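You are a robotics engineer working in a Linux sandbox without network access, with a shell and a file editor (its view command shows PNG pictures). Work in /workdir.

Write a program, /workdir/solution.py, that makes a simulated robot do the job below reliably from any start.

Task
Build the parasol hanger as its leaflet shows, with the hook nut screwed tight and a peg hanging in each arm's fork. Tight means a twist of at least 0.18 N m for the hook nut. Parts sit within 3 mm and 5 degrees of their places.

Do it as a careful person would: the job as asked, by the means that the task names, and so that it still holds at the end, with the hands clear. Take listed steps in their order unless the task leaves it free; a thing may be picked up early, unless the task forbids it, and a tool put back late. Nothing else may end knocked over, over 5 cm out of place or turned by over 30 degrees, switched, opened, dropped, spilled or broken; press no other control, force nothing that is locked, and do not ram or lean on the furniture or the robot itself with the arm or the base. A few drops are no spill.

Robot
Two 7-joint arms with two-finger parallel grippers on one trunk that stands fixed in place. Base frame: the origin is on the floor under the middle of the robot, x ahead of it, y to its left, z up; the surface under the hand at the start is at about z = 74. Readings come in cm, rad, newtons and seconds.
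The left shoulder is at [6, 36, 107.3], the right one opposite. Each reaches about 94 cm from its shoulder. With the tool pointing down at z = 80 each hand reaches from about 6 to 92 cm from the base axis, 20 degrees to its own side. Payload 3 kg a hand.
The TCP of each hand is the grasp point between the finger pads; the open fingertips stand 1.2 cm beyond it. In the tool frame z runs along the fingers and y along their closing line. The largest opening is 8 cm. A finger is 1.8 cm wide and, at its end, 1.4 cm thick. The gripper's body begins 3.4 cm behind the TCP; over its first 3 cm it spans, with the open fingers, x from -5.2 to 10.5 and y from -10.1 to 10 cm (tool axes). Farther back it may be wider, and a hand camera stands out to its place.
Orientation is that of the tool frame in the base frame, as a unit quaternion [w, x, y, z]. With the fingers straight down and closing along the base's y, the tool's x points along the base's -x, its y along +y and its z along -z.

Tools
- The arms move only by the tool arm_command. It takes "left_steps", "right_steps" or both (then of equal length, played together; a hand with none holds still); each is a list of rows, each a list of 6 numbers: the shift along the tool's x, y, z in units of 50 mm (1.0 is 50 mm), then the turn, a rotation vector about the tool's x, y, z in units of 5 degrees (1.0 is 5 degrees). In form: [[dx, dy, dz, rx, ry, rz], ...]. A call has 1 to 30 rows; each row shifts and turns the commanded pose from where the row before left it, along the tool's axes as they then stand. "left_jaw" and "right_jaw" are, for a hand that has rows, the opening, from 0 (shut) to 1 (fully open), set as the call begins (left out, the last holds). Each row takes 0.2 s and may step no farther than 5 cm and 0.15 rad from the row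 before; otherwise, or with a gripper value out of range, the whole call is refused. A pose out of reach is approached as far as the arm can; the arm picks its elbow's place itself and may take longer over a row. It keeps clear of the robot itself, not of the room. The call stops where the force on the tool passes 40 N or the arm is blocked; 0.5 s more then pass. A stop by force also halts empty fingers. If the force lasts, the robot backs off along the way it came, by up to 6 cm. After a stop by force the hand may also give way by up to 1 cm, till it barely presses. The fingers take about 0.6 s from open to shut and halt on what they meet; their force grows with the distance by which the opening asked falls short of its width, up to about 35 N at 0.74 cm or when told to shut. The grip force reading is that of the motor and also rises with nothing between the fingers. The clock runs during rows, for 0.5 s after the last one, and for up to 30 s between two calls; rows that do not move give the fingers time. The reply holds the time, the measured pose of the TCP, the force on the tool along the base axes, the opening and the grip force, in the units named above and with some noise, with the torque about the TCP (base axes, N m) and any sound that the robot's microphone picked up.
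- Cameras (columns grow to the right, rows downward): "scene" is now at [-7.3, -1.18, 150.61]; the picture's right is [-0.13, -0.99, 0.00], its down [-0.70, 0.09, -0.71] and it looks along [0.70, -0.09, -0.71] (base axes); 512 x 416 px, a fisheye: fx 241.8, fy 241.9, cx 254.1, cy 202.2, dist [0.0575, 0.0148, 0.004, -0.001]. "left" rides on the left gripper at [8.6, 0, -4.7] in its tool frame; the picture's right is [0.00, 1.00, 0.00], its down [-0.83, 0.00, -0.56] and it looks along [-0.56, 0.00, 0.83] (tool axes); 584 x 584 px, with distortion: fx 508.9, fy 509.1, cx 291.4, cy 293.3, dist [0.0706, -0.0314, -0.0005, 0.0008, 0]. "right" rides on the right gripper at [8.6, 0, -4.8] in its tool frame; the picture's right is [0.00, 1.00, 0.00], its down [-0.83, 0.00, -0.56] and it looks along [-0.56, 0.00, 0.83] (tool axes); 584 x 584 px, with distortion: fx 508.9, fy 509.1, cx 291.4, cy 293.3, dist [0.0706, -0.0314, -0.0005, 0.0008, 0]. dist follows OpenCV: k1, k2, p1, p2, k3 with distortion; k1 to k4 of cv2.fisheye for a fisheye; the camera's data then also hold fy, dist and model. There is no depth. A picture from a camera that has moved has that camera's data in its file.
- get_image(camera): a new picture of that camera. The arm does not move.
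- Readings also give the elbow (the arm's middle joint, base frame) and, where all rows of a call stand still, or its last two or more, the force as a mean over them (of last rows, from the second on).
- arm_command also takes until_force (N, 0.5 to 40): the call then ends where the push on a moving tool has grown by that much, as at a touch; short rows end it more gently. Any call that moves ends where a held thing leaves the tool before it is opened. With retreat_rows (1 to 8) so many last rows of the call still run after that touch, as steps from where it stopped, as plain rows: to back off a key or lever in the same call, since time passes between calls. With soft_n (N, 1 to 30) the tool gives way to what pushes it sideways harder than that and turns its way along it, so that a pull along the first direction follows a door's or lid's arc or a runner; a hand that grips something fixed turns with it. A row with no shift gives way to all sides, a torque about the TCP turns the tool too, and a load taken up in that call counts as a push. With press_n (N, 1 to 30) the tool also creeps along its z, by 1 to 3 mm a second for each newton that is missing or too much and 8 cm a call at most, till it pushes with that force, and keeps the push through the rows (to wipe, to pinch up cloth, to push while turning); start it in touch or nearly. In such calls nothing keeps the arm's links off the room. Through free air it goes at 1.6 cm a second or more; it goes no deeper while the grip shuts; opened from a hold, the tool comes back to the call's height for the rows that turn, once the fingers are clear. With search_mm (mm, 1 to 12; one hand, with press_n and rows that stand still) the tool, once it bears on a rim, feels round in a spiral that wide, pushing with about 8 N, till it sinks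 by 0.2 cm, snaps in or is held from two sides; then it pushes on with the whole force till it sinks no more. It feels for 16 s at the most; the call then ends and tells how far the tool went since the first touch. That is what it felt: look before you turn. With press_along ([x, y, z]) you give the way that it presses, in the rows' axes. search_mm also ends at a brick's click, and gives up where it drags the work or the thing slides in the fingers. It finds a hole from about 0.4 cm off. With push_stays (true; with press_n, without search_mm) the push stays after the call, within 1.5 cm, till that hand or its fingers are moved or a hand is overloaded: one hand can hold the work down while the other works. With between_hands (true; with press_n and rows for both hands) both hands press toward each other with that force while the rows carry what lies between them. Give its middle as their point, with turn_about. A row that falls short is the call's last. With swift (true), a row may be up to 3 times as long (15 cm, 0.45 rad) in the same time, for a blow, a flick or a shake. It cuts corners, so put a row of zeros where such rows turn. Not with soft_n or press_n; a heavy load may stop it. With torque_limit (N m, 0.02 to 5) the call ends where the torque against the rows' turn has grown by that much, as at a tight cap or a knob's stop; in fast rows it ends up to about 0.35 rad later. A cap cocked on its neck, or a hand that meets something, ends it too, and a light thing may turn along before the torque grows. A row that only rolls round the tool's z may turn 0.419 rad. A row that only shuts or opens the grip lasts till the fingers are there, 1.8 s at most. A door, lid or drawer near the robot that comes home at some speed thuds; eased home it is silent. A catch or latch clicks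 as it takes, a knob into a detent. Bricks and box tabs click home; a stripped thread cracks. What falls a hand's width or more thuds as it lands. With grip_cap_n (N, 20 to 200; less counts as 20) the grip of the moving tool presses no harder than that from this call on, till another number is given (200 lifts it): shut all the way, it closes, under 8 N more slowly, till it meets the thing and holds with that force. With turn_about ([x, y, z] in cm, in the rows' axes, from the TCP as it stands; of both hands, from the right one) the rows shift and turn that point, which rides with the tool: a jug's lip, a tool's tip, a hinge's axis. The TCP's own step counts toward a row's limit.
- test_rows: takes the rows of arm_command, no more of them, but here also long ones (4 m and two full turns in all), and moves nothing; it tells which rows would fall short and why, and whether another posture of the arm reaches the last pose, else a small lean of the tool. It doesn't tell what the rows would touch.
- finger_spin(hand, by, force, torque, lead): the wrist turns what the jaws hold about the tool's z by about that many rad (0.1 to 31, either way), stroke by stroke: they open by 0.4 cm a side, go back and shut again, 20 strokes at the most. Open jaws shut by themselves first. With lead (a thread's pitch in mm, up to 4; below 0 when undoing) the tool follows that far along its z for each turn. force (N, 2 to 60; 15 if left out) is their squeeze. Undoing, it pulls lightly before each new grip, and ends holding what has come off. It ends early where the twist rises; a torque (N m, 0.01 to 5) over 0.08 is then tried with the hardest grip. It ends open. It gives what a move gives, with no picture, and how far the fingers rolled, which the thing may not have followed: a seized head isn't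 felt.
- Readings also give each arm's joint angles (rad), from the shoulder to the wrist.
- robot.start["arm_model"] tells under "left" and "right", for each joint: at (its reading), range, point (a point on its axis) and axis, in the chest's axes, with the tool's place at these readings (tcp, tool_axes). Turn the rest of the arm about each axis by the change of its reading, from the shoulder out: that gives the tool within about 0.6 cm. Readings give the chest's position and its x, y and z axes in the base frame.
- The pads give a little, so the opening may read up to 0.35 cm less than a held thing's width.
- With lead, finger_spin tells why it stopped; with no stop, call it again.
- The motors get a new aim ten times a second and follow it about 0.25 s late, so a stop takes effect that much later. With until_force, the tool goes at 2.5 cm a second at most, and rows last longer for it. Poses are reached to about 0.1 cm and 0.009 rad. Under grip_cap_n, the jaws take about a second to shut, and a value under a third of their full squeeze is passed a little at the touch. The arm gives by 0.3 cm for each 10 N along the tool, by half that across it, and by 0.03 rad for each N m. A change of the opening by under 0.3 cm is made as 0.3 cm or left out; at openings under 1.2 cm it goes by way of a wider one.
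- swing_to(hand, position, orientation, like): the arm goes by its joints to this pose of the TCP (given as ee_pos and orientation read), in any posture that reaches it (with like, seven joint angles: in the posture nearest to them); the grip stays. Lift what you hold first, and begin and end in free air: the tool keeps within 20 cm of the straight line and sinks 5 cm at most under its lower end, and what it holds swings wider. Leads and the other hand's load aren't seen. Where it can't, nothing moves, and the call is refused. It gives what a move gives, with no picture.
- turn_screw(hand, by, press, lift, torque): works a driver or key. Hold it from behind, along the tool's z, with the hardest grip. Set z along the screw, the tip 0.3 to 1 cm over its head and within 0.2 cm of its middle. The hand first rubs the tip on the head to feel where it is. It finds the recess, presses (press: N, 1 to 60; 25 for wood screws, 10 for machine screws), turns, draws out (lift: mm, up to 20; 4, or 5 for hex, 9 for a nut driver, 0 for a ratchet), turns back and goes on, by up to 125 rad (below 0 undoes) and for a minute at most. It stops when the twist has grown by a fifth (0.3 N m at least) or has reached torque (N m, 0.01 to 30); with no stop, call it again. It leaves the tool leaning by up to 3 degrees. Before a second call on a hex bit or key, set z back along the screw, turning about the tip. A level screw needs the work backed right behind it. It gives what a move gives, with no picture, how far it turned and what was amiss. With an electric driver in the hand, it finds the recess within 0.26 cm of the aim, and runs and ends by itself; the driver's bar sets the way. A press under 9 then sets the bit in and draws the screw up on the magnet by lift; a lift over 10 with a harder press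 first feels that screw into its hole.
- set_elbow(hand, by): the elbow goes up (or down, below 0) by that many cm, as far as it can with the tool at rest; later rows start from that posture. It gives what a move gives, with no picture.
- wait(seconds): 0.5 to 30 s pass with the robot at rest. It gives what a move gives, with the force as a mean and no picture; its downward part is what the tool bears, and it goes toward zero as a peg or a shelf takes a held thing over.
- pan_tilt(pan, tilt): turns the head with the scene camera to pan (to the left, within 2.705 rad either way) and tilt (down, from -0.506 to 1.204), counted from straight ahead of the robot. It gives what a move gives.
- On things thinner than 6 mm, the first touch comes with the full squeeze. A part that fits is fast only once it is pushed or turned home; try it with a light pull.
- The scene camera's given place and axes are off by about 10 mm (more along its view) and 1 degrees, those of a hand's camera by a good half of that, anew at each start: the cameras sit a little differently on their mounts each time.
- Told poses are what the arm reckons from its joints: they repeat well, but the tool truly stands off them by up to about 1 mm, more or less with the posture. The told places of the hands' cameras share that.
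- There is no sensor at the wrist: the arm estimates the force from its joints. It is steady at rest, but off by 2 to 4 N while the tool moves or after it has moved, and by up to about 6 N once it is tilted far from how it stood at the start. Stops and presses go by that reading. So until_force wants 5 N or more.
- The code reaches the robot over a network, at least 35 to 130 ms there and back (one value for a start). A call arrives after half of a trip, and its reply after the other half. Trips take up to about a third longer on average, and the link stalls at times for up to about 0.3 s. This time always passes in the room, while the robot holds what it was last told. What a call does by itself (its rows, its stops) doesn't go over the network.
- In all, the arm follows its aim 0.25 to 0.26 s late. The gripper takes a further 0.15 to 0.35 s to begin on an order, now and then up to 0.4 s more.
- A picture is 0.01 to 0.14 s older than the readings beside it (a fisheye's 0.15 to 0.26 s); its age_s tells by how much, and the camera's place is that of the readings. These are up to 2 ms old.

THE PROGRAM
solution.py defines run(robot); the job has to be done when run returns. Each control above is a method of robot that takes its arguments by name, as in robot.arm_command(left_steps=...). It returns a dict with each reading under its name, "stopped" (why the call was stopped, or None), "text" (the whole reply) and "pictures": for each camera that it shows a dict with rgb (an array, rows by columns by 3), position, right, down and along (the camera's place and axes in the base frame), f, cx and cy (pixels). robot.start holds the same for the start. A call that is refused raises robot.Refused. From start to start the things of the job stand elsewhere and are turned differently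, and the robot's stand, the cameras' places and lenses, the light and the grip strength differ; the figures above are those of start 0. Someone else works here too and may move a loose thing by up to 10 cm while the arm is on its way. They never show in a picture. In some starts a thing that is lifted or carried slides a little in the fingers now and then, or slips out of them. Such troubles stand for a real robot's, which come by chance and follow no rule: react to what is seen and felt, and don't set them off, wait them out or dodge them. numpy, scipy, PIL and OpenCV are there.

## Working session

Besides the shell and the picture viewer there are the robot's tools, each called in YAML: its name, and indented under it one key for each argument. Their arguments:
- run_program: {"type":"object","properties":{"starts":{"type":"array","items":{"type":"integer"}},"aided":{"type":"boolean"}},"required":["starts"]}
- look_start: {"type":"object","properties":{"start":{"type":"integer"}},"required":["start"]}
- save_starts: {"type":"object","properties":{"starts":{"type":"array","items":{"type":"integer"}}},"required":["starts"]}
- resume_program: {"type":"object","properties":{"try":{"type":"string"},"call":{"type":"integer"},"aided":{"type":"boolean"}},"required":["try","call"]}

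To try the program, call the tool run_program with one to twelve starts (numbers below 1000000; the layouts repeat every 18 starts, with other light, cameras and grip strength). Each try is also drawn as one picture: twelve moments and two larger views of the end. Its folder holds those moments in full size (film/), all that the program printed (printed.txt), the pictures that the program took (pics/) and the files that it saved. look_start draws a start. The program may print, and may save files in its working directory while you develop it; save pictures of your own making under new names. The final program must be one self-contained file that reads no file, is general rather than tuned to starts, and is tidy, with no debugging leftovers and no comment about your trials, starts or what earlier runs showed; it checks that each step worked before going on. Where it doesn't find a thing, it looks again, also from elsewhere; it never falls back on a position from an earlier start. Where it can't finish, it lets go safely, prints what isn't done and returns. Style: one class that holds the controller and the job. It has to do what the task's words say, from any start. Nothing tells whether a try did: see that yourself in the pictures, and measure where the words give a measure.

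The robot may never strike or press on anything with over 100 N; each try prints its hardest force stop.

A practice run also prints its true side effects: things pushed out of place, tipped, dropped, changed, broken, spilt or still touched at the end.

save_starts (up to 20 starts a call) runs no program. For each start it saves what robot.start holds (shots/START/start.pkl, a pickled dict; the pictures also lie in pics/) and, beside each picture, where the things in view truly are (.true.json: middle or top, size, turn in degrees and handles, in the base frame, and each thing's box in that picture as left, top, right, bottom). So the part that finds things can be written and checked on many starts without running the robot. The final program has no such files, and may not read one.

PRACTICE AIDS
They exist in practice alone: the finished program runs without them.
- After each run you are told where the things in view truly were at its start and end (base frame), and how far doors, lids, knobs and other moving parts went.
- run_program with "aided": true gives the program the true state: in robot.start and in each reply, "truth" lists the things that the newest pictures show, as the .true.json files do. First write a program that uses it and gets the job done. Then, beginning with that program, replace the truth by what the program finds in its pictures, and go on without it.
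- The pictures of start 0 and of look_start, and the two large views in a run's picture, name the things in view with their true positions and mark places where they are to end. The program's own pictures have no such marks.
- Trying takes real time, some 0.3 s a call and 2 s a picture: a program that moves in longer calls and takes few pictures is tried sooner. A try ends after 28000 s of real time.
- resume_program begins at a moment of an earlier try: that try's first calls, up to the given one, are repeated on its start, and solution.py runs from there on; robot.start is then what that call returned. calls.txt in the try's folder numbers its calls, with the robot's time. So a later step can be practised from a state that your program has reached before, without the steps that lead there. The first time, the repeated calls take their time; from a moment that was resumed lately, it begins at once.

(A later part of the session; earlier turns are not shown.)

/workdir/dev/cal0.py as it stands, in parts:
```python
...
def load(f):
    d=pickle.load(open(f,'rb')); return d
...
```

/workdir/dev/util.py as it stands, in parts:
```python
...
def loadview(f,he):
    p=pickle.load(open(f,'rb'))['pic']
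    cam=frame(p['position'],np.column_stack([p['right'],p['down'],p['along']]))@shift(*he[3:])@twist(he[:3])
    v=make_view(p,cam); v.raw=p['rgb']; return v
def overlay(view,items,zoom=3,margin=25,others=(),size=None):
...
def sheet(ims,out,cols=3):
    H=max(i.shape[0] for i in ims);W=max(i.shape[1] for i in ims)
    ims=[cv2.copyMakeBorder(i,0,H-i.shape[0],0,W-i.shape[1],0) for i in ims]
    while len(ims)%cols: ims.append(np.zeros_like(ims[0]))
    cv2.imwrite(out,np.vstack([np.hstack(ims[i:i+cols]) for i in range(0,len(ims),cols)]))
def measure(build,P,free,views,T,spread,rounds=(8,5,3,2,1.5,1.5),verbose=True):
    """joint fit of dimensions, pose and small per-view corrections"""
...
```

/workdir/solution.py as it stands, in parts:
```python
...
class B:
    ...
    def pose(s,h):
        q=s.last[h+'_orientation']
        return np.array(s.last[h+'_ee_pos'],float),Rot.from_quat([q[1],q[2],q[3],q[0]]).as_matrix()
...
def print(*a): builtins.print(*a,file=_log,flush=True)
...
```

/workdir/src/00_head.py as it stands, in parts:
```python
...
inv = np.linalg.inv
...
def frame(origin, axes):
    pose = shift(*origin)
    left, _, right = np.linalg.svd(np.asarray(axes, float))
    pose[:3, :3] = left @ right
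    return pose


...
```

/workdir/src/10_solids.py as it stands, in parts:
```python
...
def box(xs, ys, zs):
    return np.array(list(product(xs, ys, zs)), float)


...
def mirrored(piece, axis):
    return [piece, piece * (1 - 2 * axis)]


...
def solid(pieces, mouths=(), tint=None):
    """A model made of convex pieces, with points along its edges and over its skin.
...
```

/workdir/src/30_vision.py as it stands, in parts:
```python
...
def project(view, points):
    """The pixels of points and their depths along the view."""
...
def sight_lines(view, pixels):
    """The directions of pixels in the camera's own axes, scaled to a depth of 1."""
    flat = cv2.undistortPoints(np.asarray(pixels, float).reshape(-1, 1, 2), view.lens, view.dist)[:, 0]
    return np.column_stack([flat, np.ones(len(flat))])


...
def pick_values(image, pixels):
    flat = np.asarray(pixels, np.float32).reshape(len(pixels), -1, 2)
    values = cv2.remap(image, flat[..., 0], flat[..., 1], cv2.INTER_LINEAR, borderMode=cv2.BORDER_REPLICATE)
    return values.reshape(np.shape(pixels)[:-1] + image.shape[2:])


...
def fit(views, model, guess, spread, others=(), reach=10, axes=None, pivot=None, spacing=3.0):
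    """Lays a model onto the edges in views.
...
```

View /workdir/v/a.png

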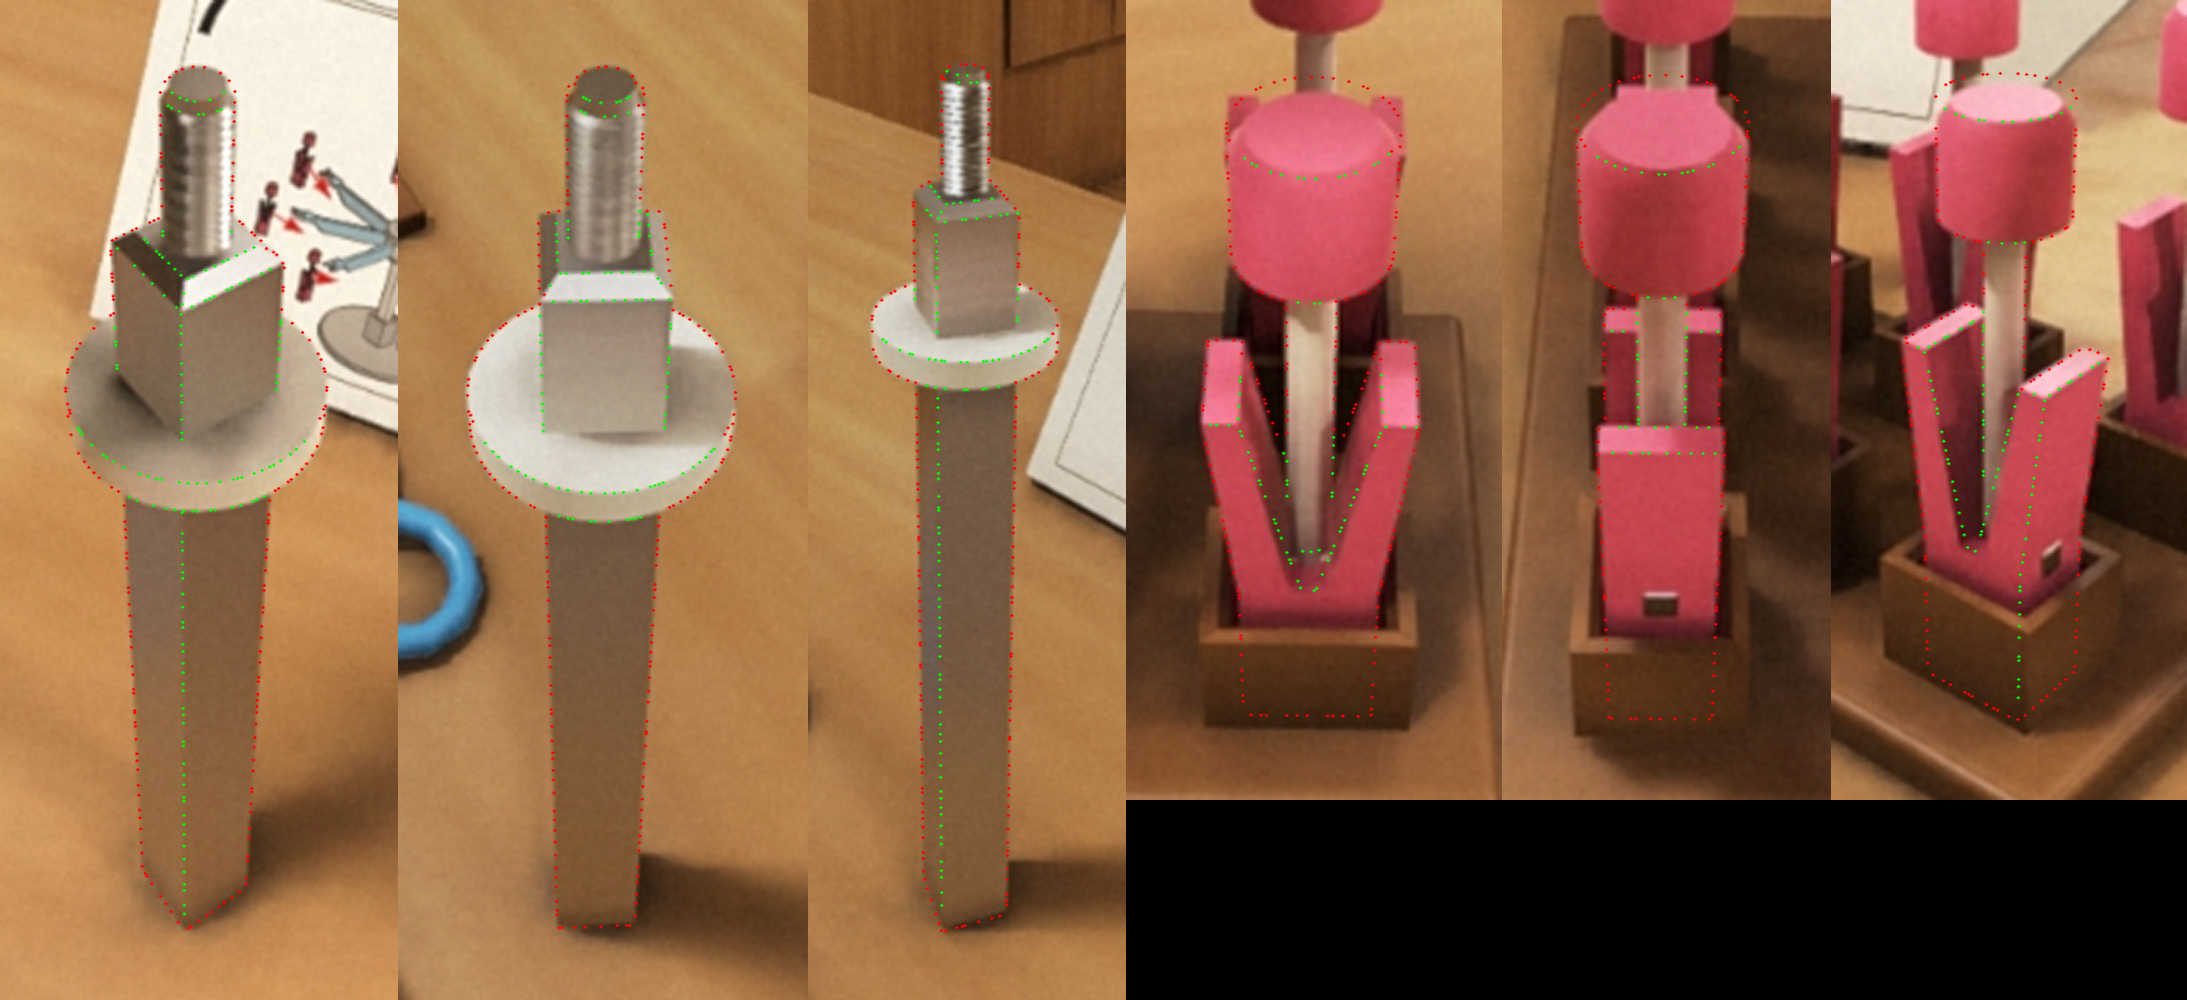

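View /workdir/v/b.png

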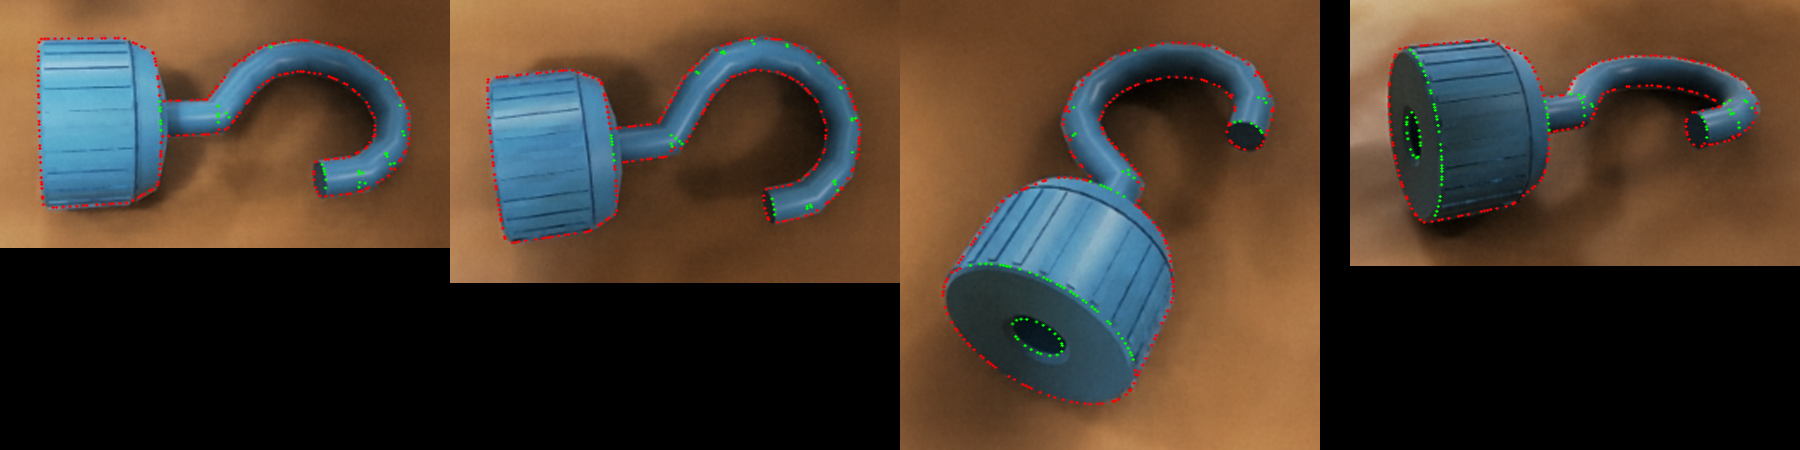

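```bash
cd /workdir
cat > dev/m_fin.py <<'EOF'
exec(open('dev/util.py').read())
def pads(P):
    w=P['w']/2
    pc=np.vstack([box((-P['x'],P['x']),(w,w+P['y1']),(P['z1'],)),box((-P['x'],P['x']),(w,w+P['y0']),(P['z0'],))])
    M=solid(mirrored(pc,Y)); k=(np.abs(M.point[:,1])>w+.27)&((M.point[:,0]>P['x']-.01))
    for a in ('point','tangent','n1','n2','sharp'): setattr(M,a,getattr(M,a)[k])
    return M
ims=[]
for h in ('left','right'):
    he=np.load(f'runs/004_start14/he_{h}.npy')
    for j,w in ((0,4.),(1,0.)):
        f=f'runs/004_start14/fin_{h}{j}.pkl'; v=loadview(f,he); p,R=pickle.load(open(f,'rb'))['pose']; tool=frame(p,R); v.camera=inv(tool)@v.camera
        told=inv(tool)@loadview(f,np.zeros(6)).camera; print(h,'told',told[:3,3],Rotation.from_matrix(told[:3,:3]).as_euler('xyz',True))
        P=dict(w=w,x=.88,y0=.72,y1=.76,z0=-.6,z1=1.2)
        M=pads(P); r=fit([v],M,np.eye(4),[.2,.2,.2,.01,.01,.01],reach=12); print(r.pose[:3,3],r.support)
        if j==0:
            P,T=measure(pads,P,['y0','y1','z0'],[v],r.pose,[.3,.3,.3,.01,.01,.01],rounds=(5,3,2,1.5)); P0=P
        else:
            P={**P0,'w':0}; T=fit([v],pads(P),T,[.2,.2,.2,.01,.01,.01],reach=6).pose; print('closed',T[:3,3])
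        ims.append(overlay(v,[(pads(P),T)],zoom=2.5))
sheet(ims,'v/a.png',2)
# leaflet: rectify the FROM ABOVE panel
he=np.load('runs/004_start14/he_right.npy'); v=loadview('runs/007_start14/leaf0.pkl',he)
pk=(v.tints['pink']>.6).astype(np.uint8); n,lab,st,cen=cv2.connectedComponentsWithStats(pk)
c=[cen[i] for i in range(1,n) if 20<st[i,4]<200]; c=np.array(c); s=sight_lines(v,c)[:,:2]; print(len(c))
a=np.arctan2(*(s-s.mean(0)).T[::-1]); k=np.round(a/(np.pi/4))*np.pi/4
Hm,_=cv2.findHomography(np.c_[np.cos(k),np.sin(k)],s)
g=np.mgrid[-1.2:1.2:.004,-1.2:1.2:.004][::-1].reshape(2,-1).T
q=np.c_[g,np.ones(len(g))]@Hm.T; v.camera=np.eye(4); px=project(v,q/q[:,2:]*10)[0].reshape(600,600,2)
im=pick_values(v.raw.astype(np.float32),px); cv2.imwrite('v/b.png',im[...,::-1])
rr=np.arange(0,1.2,.002); out=[]
for an in np.radians(np.arange(22.5,360,45)):
    q=np.c_[rr*np.cos(an),rr*np.sin(an),np.ones(len(rr))]@Hm.T; pr=pick_values(v.rgb,project(v,q/q[:,2:]*10)[0][None])[0].sum(1)
    out.append(rr[200+np.argmax(np.diff(pr)[200:])])
print('foot outer edge / peg radius',np.round(out,3),np.mean(out)); out=[]
for an in np.radians(np.arange(0,360,45)):
  for off in (-.047,.047):
    q=np.c_[rr*np.cos(an)-off*np.sin(an),rr*np.sin(an)+off*np.cos(an),np.ones(len(rr))]@Hm.T; pr=pick_values(v.rgb,project(v,q/q[:,2:]*10)[0][None])[0].sum(1)
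    out.append(rr[520+np.argmax(np.diff(pr)[520:])])
print('tips',np.round(out,3),np.mean(out))
EOF
python3 dev/m_fin.py
```

```text
left told [ 8.581 -0.005 -4.677] [-34.075  -0.063  89.99 ]
[ 0.624 -0.017 -0.356] 0.57575995
rms 0.25 mean 0.08 y0=0.722(0.050) y1=0.723(0.051) z0=-0.668(0.035)
pos [ 0.656 -0.017 -0.317] rot [-0.001 -0.     0.001] viewcorr max [0. 0. 0.]
left told [ 8.581 -0.005 -4.677] [-34.076  -0.063  89.99 ]
[ 0.894 -0.019 -0.547] 0.6062626
closed [ 1.041 -0.024 -0.581]
right told [ 8.529  0.081 -4.723] [-34.147   0.043  89.951]
[-0.027 -0.068  0.074] 0.40220168
rms 0.24 mean -0.07 y0=0.740(0.051) y1=0.748(0.051) z0=-0.615(0.036)
pos [-0.02  -0.058  0.081] rot [ 0.    -0.    -0.001] viewcorr max [0. 0. 0.]
right told [ 8.529  0.081 -4.723] [-34.145   0.043  89.951]
[ 0.76   0.106 -0.371] 0.5603084
closed [-0.111  0.025  0.135]
8
foot outer edge / peg radius [0.562 0.564 0.568 0.564 0.564 0.564 0.564 0.564] 0.56425
tips [1.104 1.104 1.1   1.104 1.1   1.108 1.104 1.106 1.1   1.102 1.102 1.108 1.098 1.102 1.11  1.104] 1.1035[ WARN:0@0.803] global loadsave.cpp:1063 imwrite_ Unsupported depth image for selected encoder is fallbacked to CV_8U.
```

View /workdir/v/a.png

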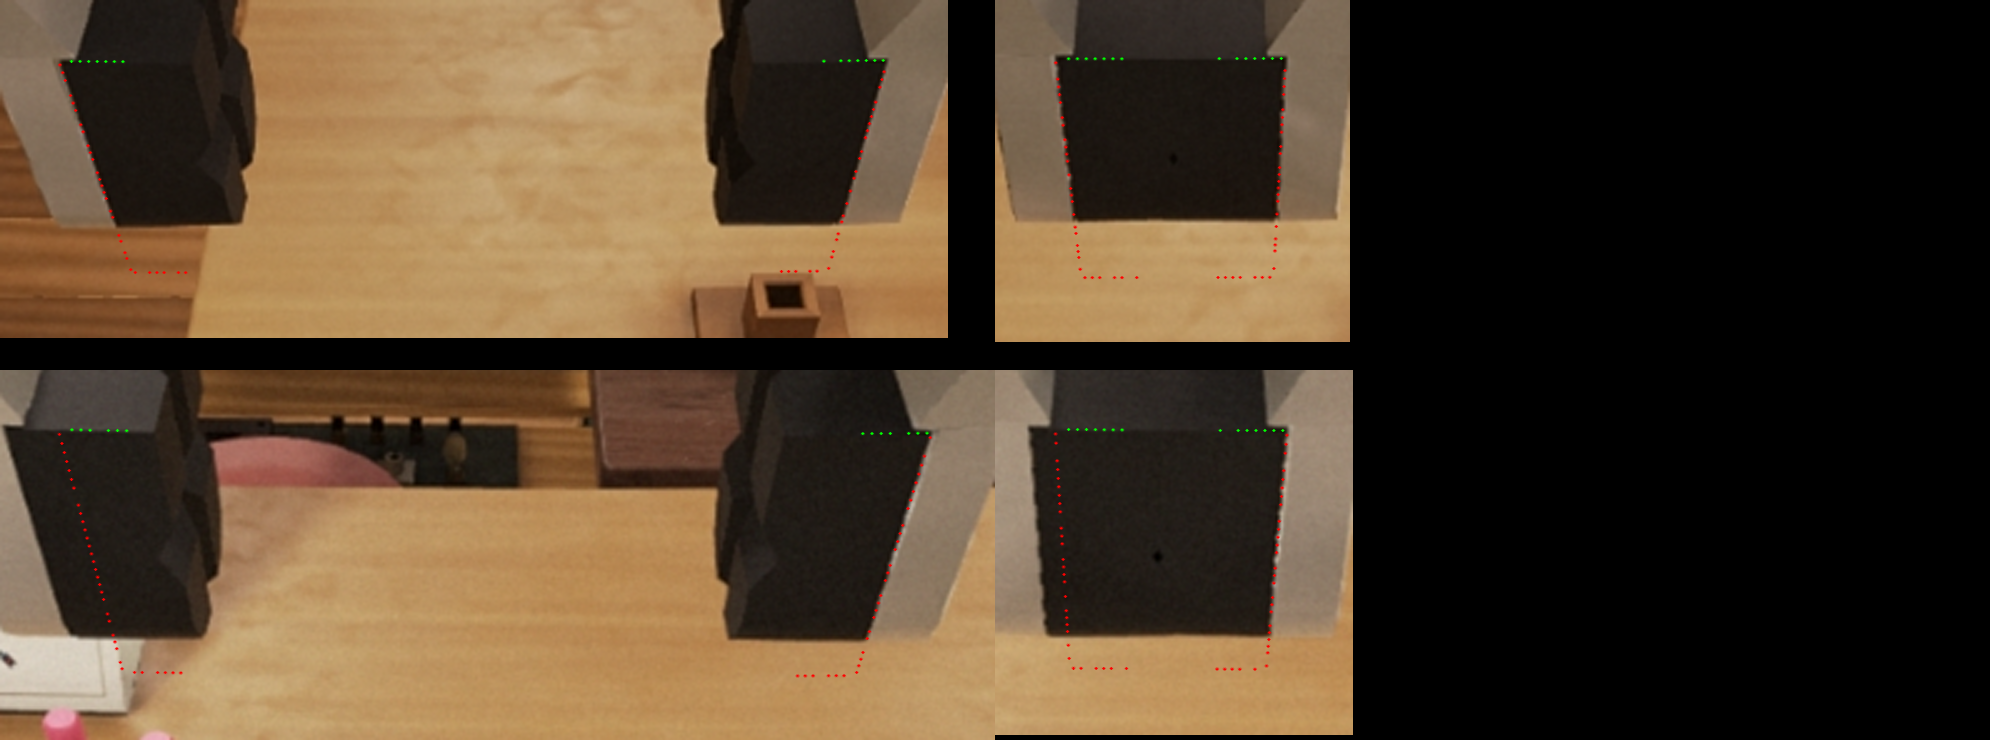

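View /workdir/v/b.png

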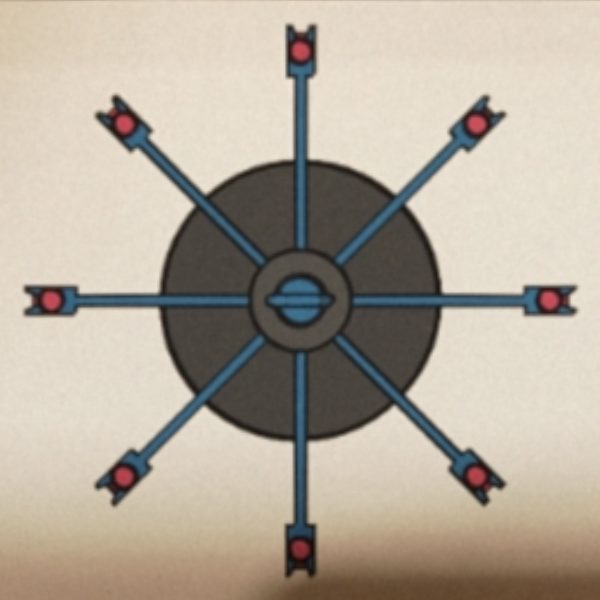

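```bash
cd /workdir; ls; ls dev src runs; cat dev/base.py
```

```text
dev
pics
runs
shots
solution.py
src
start0
v
dev:
base.py
cal0.py
m_arm.py
m_fin.py
m_hub.py
m_rest.py
mont.py
util.py

runs:
002_start0
003_start0
004_start14
005_start14
006_start14
007_start14

src:
00_head.py
10_solids.py
30_vision.py
import numpy as np, cv2, pickle
from scipy.spatial.transform import Rotation as Rot

def rz(a): return Rot.from_rotvec([0,0,a]).as_matrix()
def ry(a): return Rot.from_rotvec([0,a,0]).as_matrix()
def rx(a): return Rot.from_rotvec([a,0,0]).as_matrix()
DOWN=np.diag([-1.,1,-1])
D=np.radians
CAM_P=np.array([8.6,0,-4.75]); CAM_R=np.array([[0,1,0],[-.8273,0,-.5618],[-.5618,0,.8273]]).T
class B:
    def __init__(s,robot):
        s.r=robot; s.last=robot.start; s.n=0
    def pose(s,h):
        q=s.last[h+'_orientation']
        return np.array(s.last[h+'_ee_pos'],float),Rot.from_quat([q[1],q[2],q[3],q[0]]).as_matrix()
    def rows(s,p0,R0,p1,R1,step=3.,turn=.12):
        rv=Rot.from_matrix(R0.T@R1).as_rotvec()
        n=max(1,int(np.ceil(max(np.linalg.norm(p1-p0)/step,np.linalg.norm(rv)/turn))))
        out=[];R=R0
        for i in range(n):
            out.append(list(R.T@(p1-p0)/n/5)+list(np.degrees(rv/n)/5))
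            R=R@Rot.from_rotvec(rv/n).as_matrix()
        return out
    def move(s,h,p,R,step=3.,turn=.12,jaw=None,**kw):
        p0,R0=s.pose(h)
        rows=s.rows(p0,R0,np.array(p,float),R,step,turn)
        for i in range(0,len(rows),30):
            a={h+'_steps':rows[i:i+30]}
            if jaw is not None: a[h+'_jaw']=jaw
            s.last=s.r.arm_command(**a,**kw)
            if s.last['stopped']: print('stopped',s.last['stopped']);break
        p1,R1=s.pose(h)
        print(h,'move',np.round(p,2),'err',np.round(p1-p,2),np.round(np.degrees(Rot.from_matrix(R1@R.T).as_rotvec()),2),'F',s.last[h+'_force'],'w',s.last[h+'_gripper_width'],'t',s.last['t'])
        return s.last
    def look(s,h,target,dist,yaw,elev):
        """camera looks at target from dist; heading yaw, looking down by elev"""
        al=np.array([np.cos(yaw)*np.cos(elev),np.sin(yaw)*np.cos(elev),-np.sin(elev)])
        right=np.array([-np.sin(yaw),np.cos(yaw),0]); down=np.cross(al,right)
        R=np.column_stack([right,down,al])@CAM_R.T
        p=np.array(target)-al*dist-R@CAM_P
        s.move(h,p,R)
    def pic(s,cam,name):
        r=s.r.get_image(camera=cam)
        pc=r['pictures'][cam]
        pickle.dump({'pic':pc,'truth':r.get('truth'),'pose':s.pose(cam) if cam!='scene' else None},open(name+'.pkl','wb'))
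        cv2.imwrite('my_'+name+'.png',pc['rgb'][...,::-1])
        return r
    def lookpose(s,target,dist,yaw,elev,roll=0):
        al=np.array([np.cos(yaw)*np.cos(elev),np.sin(yaw)*np.cos(elev),-np.sin(elev)])
        right=np.array([-np.sin(yaw),np.cos(yaw),0]); down=np.cross(al,right)
        R=np.column_stack([right,down,al])@rz(roll)@CAM_R.T
        return np.array(target)-al*dist-R@CAM_P,R
    def swing(s,h,p,R,like=None):
        q=Rot.from_matrix(R).as_quat()
        kw={} if like is None else {'like':list(like)}
        t0=s.last['t']
        try:
            s.last=s.r.swing_to(hand=h,position=list(map(float,p)),orientation=[q[3],q[0],q[1],q[2]],**kw)
        except s.r.Refused as e:
            print('refused',e); return False
        p1,R1=s.pose(h)
        print(h,'swing',np.round(p,2),'err',np.round(p1-p,2),np.round(np.degrees(Rot.from_matrix(R1@R.T).as_rotvec()),2),s.last[h+'_joint angles'],'dt',round(s.last['t']-t0,1),s.last['stopped'])
        return True
import builtins
_log=open('log.txt','w')
def print(*a): builtins.print(*a,file=_log,flush=True)
```

```bash
cd /workdir; cat src/00_head.py src/10_solids.py src/30_vision.py
```

```text
"""Builds the parasol hanger: post, hub, eight arms, locking disc, hook nut and eight pegs.

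Lengths are in cm and poses are 4 x 4 matrices in the base frame unless said otherwise. Parts are
located by fitting their models to the edges in the hand cameras' pictures, and every move is
checked against a model of what stands on the table.
"""
from itertools import combinations, product
from types import SimpleNamespace as Record

import cv2
import numpy as np
from scipy.optimize import least_squares
from scipy.spatial import ConvexHull, cKDTree
from scipy.spatial.transform import Rotation

X, Y, Z = np.eye(3)
inv = np.linalg.inv
norm = np.linalg.norm


# ---------------------------------------------------------------- geometry

def shift(x=0.0, y=0.0, z=0.0):
    pose = np.eye(4)
    pose[:3, 3] = x, y, z
    return pose


def twist(rotvec, about=(0, 0, 0)):
    """The turn by a rotation vector (rad) about a point."""
    pose = np.eye(4)
    pose[:3, :3] = cv2.Rodrigues(np.asarray(rotvec, float))[0]
    pose[:3, 3] = about - pose[:3, :3] @ about
    return pose


def turn(axis, degrees, about=(0, 0, 0)):
    return twist(np.radians(degrees) * np.asarray(axis, float), about)


def frame(origin, axes):
    pose = shift(*origin)
    left, _, right = np.linalg.svd(np.asarray(axes, float))
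    pose[:3, :3] = left @ right
    return pose


def apply(pose, points):
    return np.asarray(points, float) @ pose[:3, :3].T + pose[:3, 3]


def unit(vectors):
    return vectors / np.maximum(norm(vectors, axis=-1, keepdims=True), 1e-12)


def rotvec_of(pose):
    return Rotation.from_matrix(pose[:3, :3]).as_rotvec()


def angle_between(a, b):
    return np.degrees(np.arccos(np.clip(unit(a) @ unit(b), -1, 1)))


def heading(vector):
    return np.degrees(np.arctan2(vector[1], vector[0]))


def blend(a, b, share):
    """The pose that lies that share of the straight way from a to b."""
    pose = a @ twist(share * rotvec_of(inv(a) @ b))
    pose[:3, 3] = a[:3, 3] + share * (b[:3, 3] - a[:3, 3])
    return pose


def apart(a, b):
    """Distance (cm) and angle (degrees) between two poses."""
    return norm(a[:3, 3] - b[:3, 3]), np.degrees(norm(rotvec_of(inv(a) @ b)))


# ---------------------------------------------------------------- solid models

def box(xs, ys, zs):
    return np.array(list(product(xs, ys, zs)), float)


def lathe(*rings, sides=48):
    """A convex body of revolution about z from (radius, height) pairs."""
    angles = np.arange(sides) * 2 * np.pi / sides
    return np.array([(r * np.cos(a), r * np.sin(a), z) for r, z in rings for a in angles])


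def square(*rings):
    """A convex body of square section from (half width, height) pairs."""
    return np.vstack([box((-r, r), (-r, r), (z,)) for r, z in rings])


def mirrored(piece, axis):
    return [piece, piece * (1 - 2 * axis)]


def rod(a, b, radius):
    a, b = np.array(a, float), np.array(b, float)
    along = unit(b - a)
    return apply(frame(a, np.column_stack([np.cross(Y, along), Y, along])),
                 lathe((radius, 0), (radius, norm(b - a)), sides=20))


def solid(pieces, mouths=(), tint=None):
    """A model made of convex pieces, with points along its edges and over its skin.

    A mouth is the outline of an opening in a face, given with that face's normal.
    """
    planes, edges, skin = [], [], []
    for piece in pieces:
        hull = ConvexHull(piece)
        face = np.argmax(hull.equations[:, :3] @ hull.equations[:, :3].T > 1 - 1e-7, axis=1)
        planes.append(hull.equations[np.unique(face)])
        for i, (corners, neighbours) in enumerate(zip(hull.simplices, hull.neighbors)):
            for k, j in enumerate(neighbours):
                if i < j and face[i] != face[j]:
                    edges.append((*piece[np.delete(corners, k)], *hull.equations[[i, j], :3]))
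            a, b, c = piece[corners]
            steps = int(max(norm(b - a), norm(c - a), norm(c - b)) / 0.5) + 1
            u, v = np.mgrid[:steps + 1, :steps + 1].reshape(2, -1, 1) / steps
            skin.append((a + u * (b - a) + v * (c - a))[(u + v)[:, 0] <= 1 + 1e-9])
    model = Record(planes=np.vstack(planes), first=np.cumsum([0] + [len(p) for p in planes[:-1]]),
                   corners=np.vstack(pieces), tint=tint)
    samples = []
    for a, b, n1, n2 in edges + [(a, b, normal, unit(ring.mean(0) - (a + b) / 2))
                                 for ring, normal in mouths for a, b in zip(ring, np.roll(ring, 1, 0))]:
        count = int(norm(b - a) / 0.06) + 1
        points = a + (np.arange(count)[:, None] + 0.5) / count * (b - a)
        samples.append(np.hstack([points, np.tile(np.r_[unit(b - a), n1, n2], (count, 1))]))
    samples = np.vstack(samples)
    point, n1, n2 = samples[:, :3], samples[:, 6:9], samples[:, 9:]
    keep = np.ones(len(point), bool)
    for a, b in ((n1, n2), (n2, n1)):
        outward = unit(b - a * np.sum(a * b, axis=1, keepdims=True))
        keep &= depth_in(model, point + 0.02 * outward - 0.002 * a) < 0
    keep |= np.any([cKDTree(ring).query(point)[0] < norm(ring[0] - ring[1]) for ring, _ in mouths], axis=0) & (
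        np.arange(len(point)) >= sum(int(norm(e[1] - e[0]) / 0.06) + 1 for e in edges))
    order = np.random.default_rng(0).permutation(np.flatnonzero(keep))
    model.point, model.tangent, model.n1, model.n2 = np.split(samples[order], 4, axis=1)
    model.sharp = np.sum(model.n1 * model.n2, axis=1) < 0.85
    skin = np.vstack(skin)
    skin = skin[np.argsort(-norm(skin - skin.mean(0), axis=1))]
    model.skin = skin[np.unique(np.floor(skin / 0.5), axis=0, return_index=True)[1]]
    model.middle = (model.corners.min(0) + model.corners.max(0)) / 2
    model.radius = norm(model.corners - model.middle, axis=1).max()
    return model


def depth_in(model, points):
    """How deep points lie in a model; below 0 they are at least that far outside it."""
    heights = points @ model.planes[:, :3].T + model.planes[:, 3]
    return -np.maximum.reduceat(heights, model.first, axis=1).min(axis=1)


def first_hit(model, eye, points):
    """The share of the way from the eye to each point at which the model is met, or infinity."""
    slope = (points - eye) @ model.planes[:, :3].T
    slope[np.abs(slope) < 1e-12] = 1e-12
    share = -(model.planes[:, :3] @ eye + model.planes[:, 3]) / slope
    enter = np.maximum.reduceat(np.where(slope < 0, share, 0), model.first, axis=1)
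    leave = np.minimum.reduceat(np.where(slope > 0, share, np.inf), model.first, axis=1)
    return np.where(enter < leave - 1e-5, enter, np.inf).min(axis=1)


# ---------------------------------------------------------------- pictures

def make_view(picture, camera, hidden=()):
    """A picture ready for measuring; camera is its pose and hidden lists (model, pose) before it."""
    rgb = cv2.GaussianBlur(picture["rgb"].astype(np.float32), (0, 0), 0.7)
    red, green, blue = cv2.split(rgb)
    total = red + green + blue + 30
    grain = np.median(np.abs(green - cv2.GaussianBlur(green, (0, 0), 1.5))[::3, ::3])
    tints = {"blue": np.clip((np.minimum(blue, 1.4 * green) - red) / total / 0.1 - 0.3, 0, 1),
             "pink": np.clip((red + blue - 2 * green) / total / 0.1 - 0.9, 0, 1) * (red > blue)}
    return Record(rgb=rgb, tints=tints, faint=1.2 + 5 * grain, camera=camera, hidden=list(hidden),
                  lens=np.array([[picture["f"], 0, picture["cx"]], [0, picture["fy"], picture["cy"]], [0, 0, 1]]),
                  dist=np.asarray(picture["dist"], float), size=np.array(rgb.shape[1::-1]))


def project(view, points):
    """The pixels of points and their depths along the view."""
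    local = apply(inv(view.camera), points)
    x, y = np.clip(local[:, :2] / np.maximum(local[:, 2:], 1e-3), -1.2, 1.2).T
    k1, k2, p1, p2, k3 = view.dist
    r2 = x * x + y * y
    gain = 1 + r2 * (k1 + r2 * (k2 + r2 * k3))
    bent = np.column_stack([x * gain + 2 * p1 * x * y + p2 * (r2 + 2 * x * x),
                            y * gain + 2 * p2 * x * y + p1 * (r2 + 2 * y * y)])
    return bent * view.lens.diagonal()[:2] + view.lens[:2, 2], local[:, 2]


def sight_lines(view, pixels):
    """The directions of pixels in the camera's own axes, scaled to a depth of 1."""
    flat = cv2.undistortPoints(np.asarray(pixels, float).reshape(-1, 1, 2), view.lens, view.dist)[:, 0]
    return np.column_stack([flat, np.ones(len(flat))])


def on_plane(view, pixels, height):
    """Where the sight lines through pixels meet the level plane at that height."""
    rays = sight_lines(view, pixels) @ view.camera[:3, :3].T
    return view.camera[:3, 3] + rays * (height - view.camera[2, 3]) / np.minimum(rays[:, 2:], -1e-3)


def in_picture(view, pixels, depths, border=4):
    return (depths > 1) & np.all((pixels > border) & (pixels < view.size - 1 - border), axis=1)


def pick_values(image, pixels):
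    flat = np.asarray(pixels, np.float32).reshape(len(pixels), -1, 2)
    values = cv2.remap(image, flat[..., 0], flat[..., 1], cv2.INTER_LINEAR, borderMode=cv2.BORDER_REPLICATE)
    return values.reshape(np.shape(pixels)[:-1] + image.shape[2:])


def unhidden(view, points, others=()):
    """Which points no finger and none of the other (model, pose) pairs hides from the camera."""
    free = np.ones(len(points), bool)
    eye = view.camera[:3, 3]
    for model, pose in [(m, view.camera @ p) for m, p in view.hidden] + list(others):
        back = inv(pose)
        way, middle = unit(points - eye), apply(pose, model.middle) - eye
        near = np.flatnonzero(free & (norm(np.cross(way, middle), axis=1) < model.radius))
        if len(near):
            free[near] = first_hit(model, apply(back, eye), apply(back, points[near])) > 0.998
    return free


def outline(view, model, pose, others=(), spacing=3.0):
    """The points on a model's edges that a view shows, or None if there are hardly any."""
    eye = apply(inv(pose), view.camera[:3, 3])
    sight = unit(eye - model.point)
    face1, face2 = np.sum(sight * model.n1, axis=1), np.sum(sight * model.n2, axis=1)
    index = np.flatnonzero((face1 * face2 < 0) | (model.sharp & (face1 > 0) & (face2 > 0)))
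    points = apply(pose, model.point[index])
    pixels, depths = project(view, points)
    along = project(view, apply(pose, model.point[index] + 0.01 * model.tangent[index]))[0] - pixels
    keep = np.flatnonzero(in_picture(view, pixels, depths) & (norm(along, axis=1) * depths > 1.0))
    keep = keep[first_hit(model, eye, model.point[index[keep]]) > 0.998]
    cells = np.floor(pixels[keep] / spacing) @ (1, 4096)
    keep = keep[np.unique(cells, return_index=True)[1]]
    keep = keep[unhidden(view, points[keep], others)]
    if len(keep) < 6:
        return None
    index, pixels, depths = index[keep], pixels[keep], depths[keep]
    normal = unit(along[keep] @ [[0, 1], [-1, 0]])
    bulge = project(view, apply(pose, model.point[index] + 0.01 * (model.n1 + model.n2)[index]))[0] - pixels
    normal *= np.where(np.sum(bulge * normal, axis=1) < 0, -1, 1)[:, None]
    beside = points[keep] + (normal @ view.camera[:3, :2].T) * depths[:, None] * 3 / view.lens[0, 0]
    rim = np.isinf(first_hit(model, eye, apply(inv(pose), beside)))
    return Record(point=model.point[index], pixel=pixels, normal=normal, rim=rim)


def edge_peaks(view, line, reach, tint):
    """Offsets along each outline point's normal at which the picture has an edge, and their merits."""
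    steps = np.arange(-reach - 2, reach + 2.1, 0.5)
    grid = line.pixel[:, None] + steps[:, None] * line.normal[:, None]
    side = line.normal[:, None] @ [[0, 1], [-1, 0]]
    strips = np.stack([pick_values(view.rgb, grid + k * side) for k in (-2, -0.7, 0.7, 2)])
    slopes = strips[:, :, 2:] - strips[:, :, :-2]
    mean = slopes.mean(axis=0)
    strength = norm(mean, axis=-1)
    before, here, after = strength[:, 2:-4], strength[:, 3:-3], strength[:, 4:-2]
    offsets = steps[4:-4] + 0.25 * np.clip((after - before) / np.maximum(2 * here - before - after, 1e-6), -1, 1)
    aligned = np.clip(1.5 - 1.5 * norm(slopes - mean, axis=-1).mean(axis=0)[:, 3:-3] / (here + 1e-6), 0, 1)
    merit = ((here >= before) & (here > after)) * aligned * here ** 2 / (here ** 2 + (2 * view.faint) ** 2)
    if tint:
        colour = pick_values(view.tints[tint], grid)
        inside, outside = colour[:, :-8], colour[:, 8:]
        merit *= 0.05 + 0.95 * np.where(line.rim[:, None], inside * (1 - 0.7 * outside), np.maximum(inside, outside))
    return offsets, merit


def fit(views, model, guess, spread, others=(), reach=10, axes=None, pivot=None, spacing=3.0):
    """Lays a model onto the edges in views.

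    spread holds how far the guess may be off: three shifts (cm) of the pivot and three turns
    (degrees), along axes (the base's if left out). Returns the pose, the share of the outline that
    the pictures support, the number of outline points and the covariance in the terms of spread.
    """
    axes = np.eye(3) if axes is None else axes[:3, :3]
    centre = apply(guess, model.middle if pivot is None else pivot)
    prior = np.diag(1 / np.r_[spread[:3], np.radians(spread[3:])] ** 2)
    state, pose, normal_matrix = np.zeros(6), guess, prior
    widths = [w for w in (24, 14, 8, 4.5) if w < reach] + [2.5, 1.5]
    for width in [reach] + widths + [None]:
        seen = []
        for view in views:
            line = outline(view, model, pose, others, spacing * (1 if (width or 0) < 5 else 1.7))
            if line is not None:
                seen.append((view, line, *edge_peaks(view, line, max(width or 0, 2.5), model.tint)))
        if not seen:
            return Record(pose=guess, support=0.0, count=0, covariance=inv(prior), shares=[])
        if width is None:
            break
        for _ in range(4):
            normal_matrix, gradient = prior.copy(), -prior @ state
            for view, line, offsets, merit in seen:
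                points = apply(pose, line.point)
                pixels, depths = project(view, points)
                at = np.sum((pixels - line.pixel) * line.normal, axis=1)[:, None]
                chance = merit * np.exp(-0.5 * ((offsets - at) / (0.45 * width)) ** 2)
                total = chance.sum(axis=1)
                error = np.sum(chance * (offsets - at), axis=1) / (total + 1e-9)
                weight = total / (total + 0.25) / max(1.0, 0.35 * width) ** 2
                flat = apply(inv(view.camera), points)[:, :2] / depths[:, None]
                pull = np.column_stack([line.normal, -np.sum(line.normal * flat, axis=1)])
                pull = pull @ view.camera[:3, :3].T * (view.lens[0, 0] / depths[:, None])
                jacobian = np.hstack([pull @ axes, np.cross(points - centre - axes @ state[:3], pull) @ axes])
                normal_matrix += jacobian.T @ (weight[:, None] * jacobian)
                gradient += jacobian.T @ (weight * error)
            state += np.linalg.solve(normal_matrix, gradient)
            pose = shift(*(axes @ state[:3])) @ twist(axes @ state[3:], centre) @ guess
    hits = [(merit * (np.abs(offsets) < 1.1)).max(axis=1) for _, _, offsets, merit in seen]
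    return Record(pose=pose, support=np.concatenate(hits).mean(), count=sum(map(len, hits)),
                  covariance=inv(normal_matrix), shares=[h.mean() for h in hits])
```

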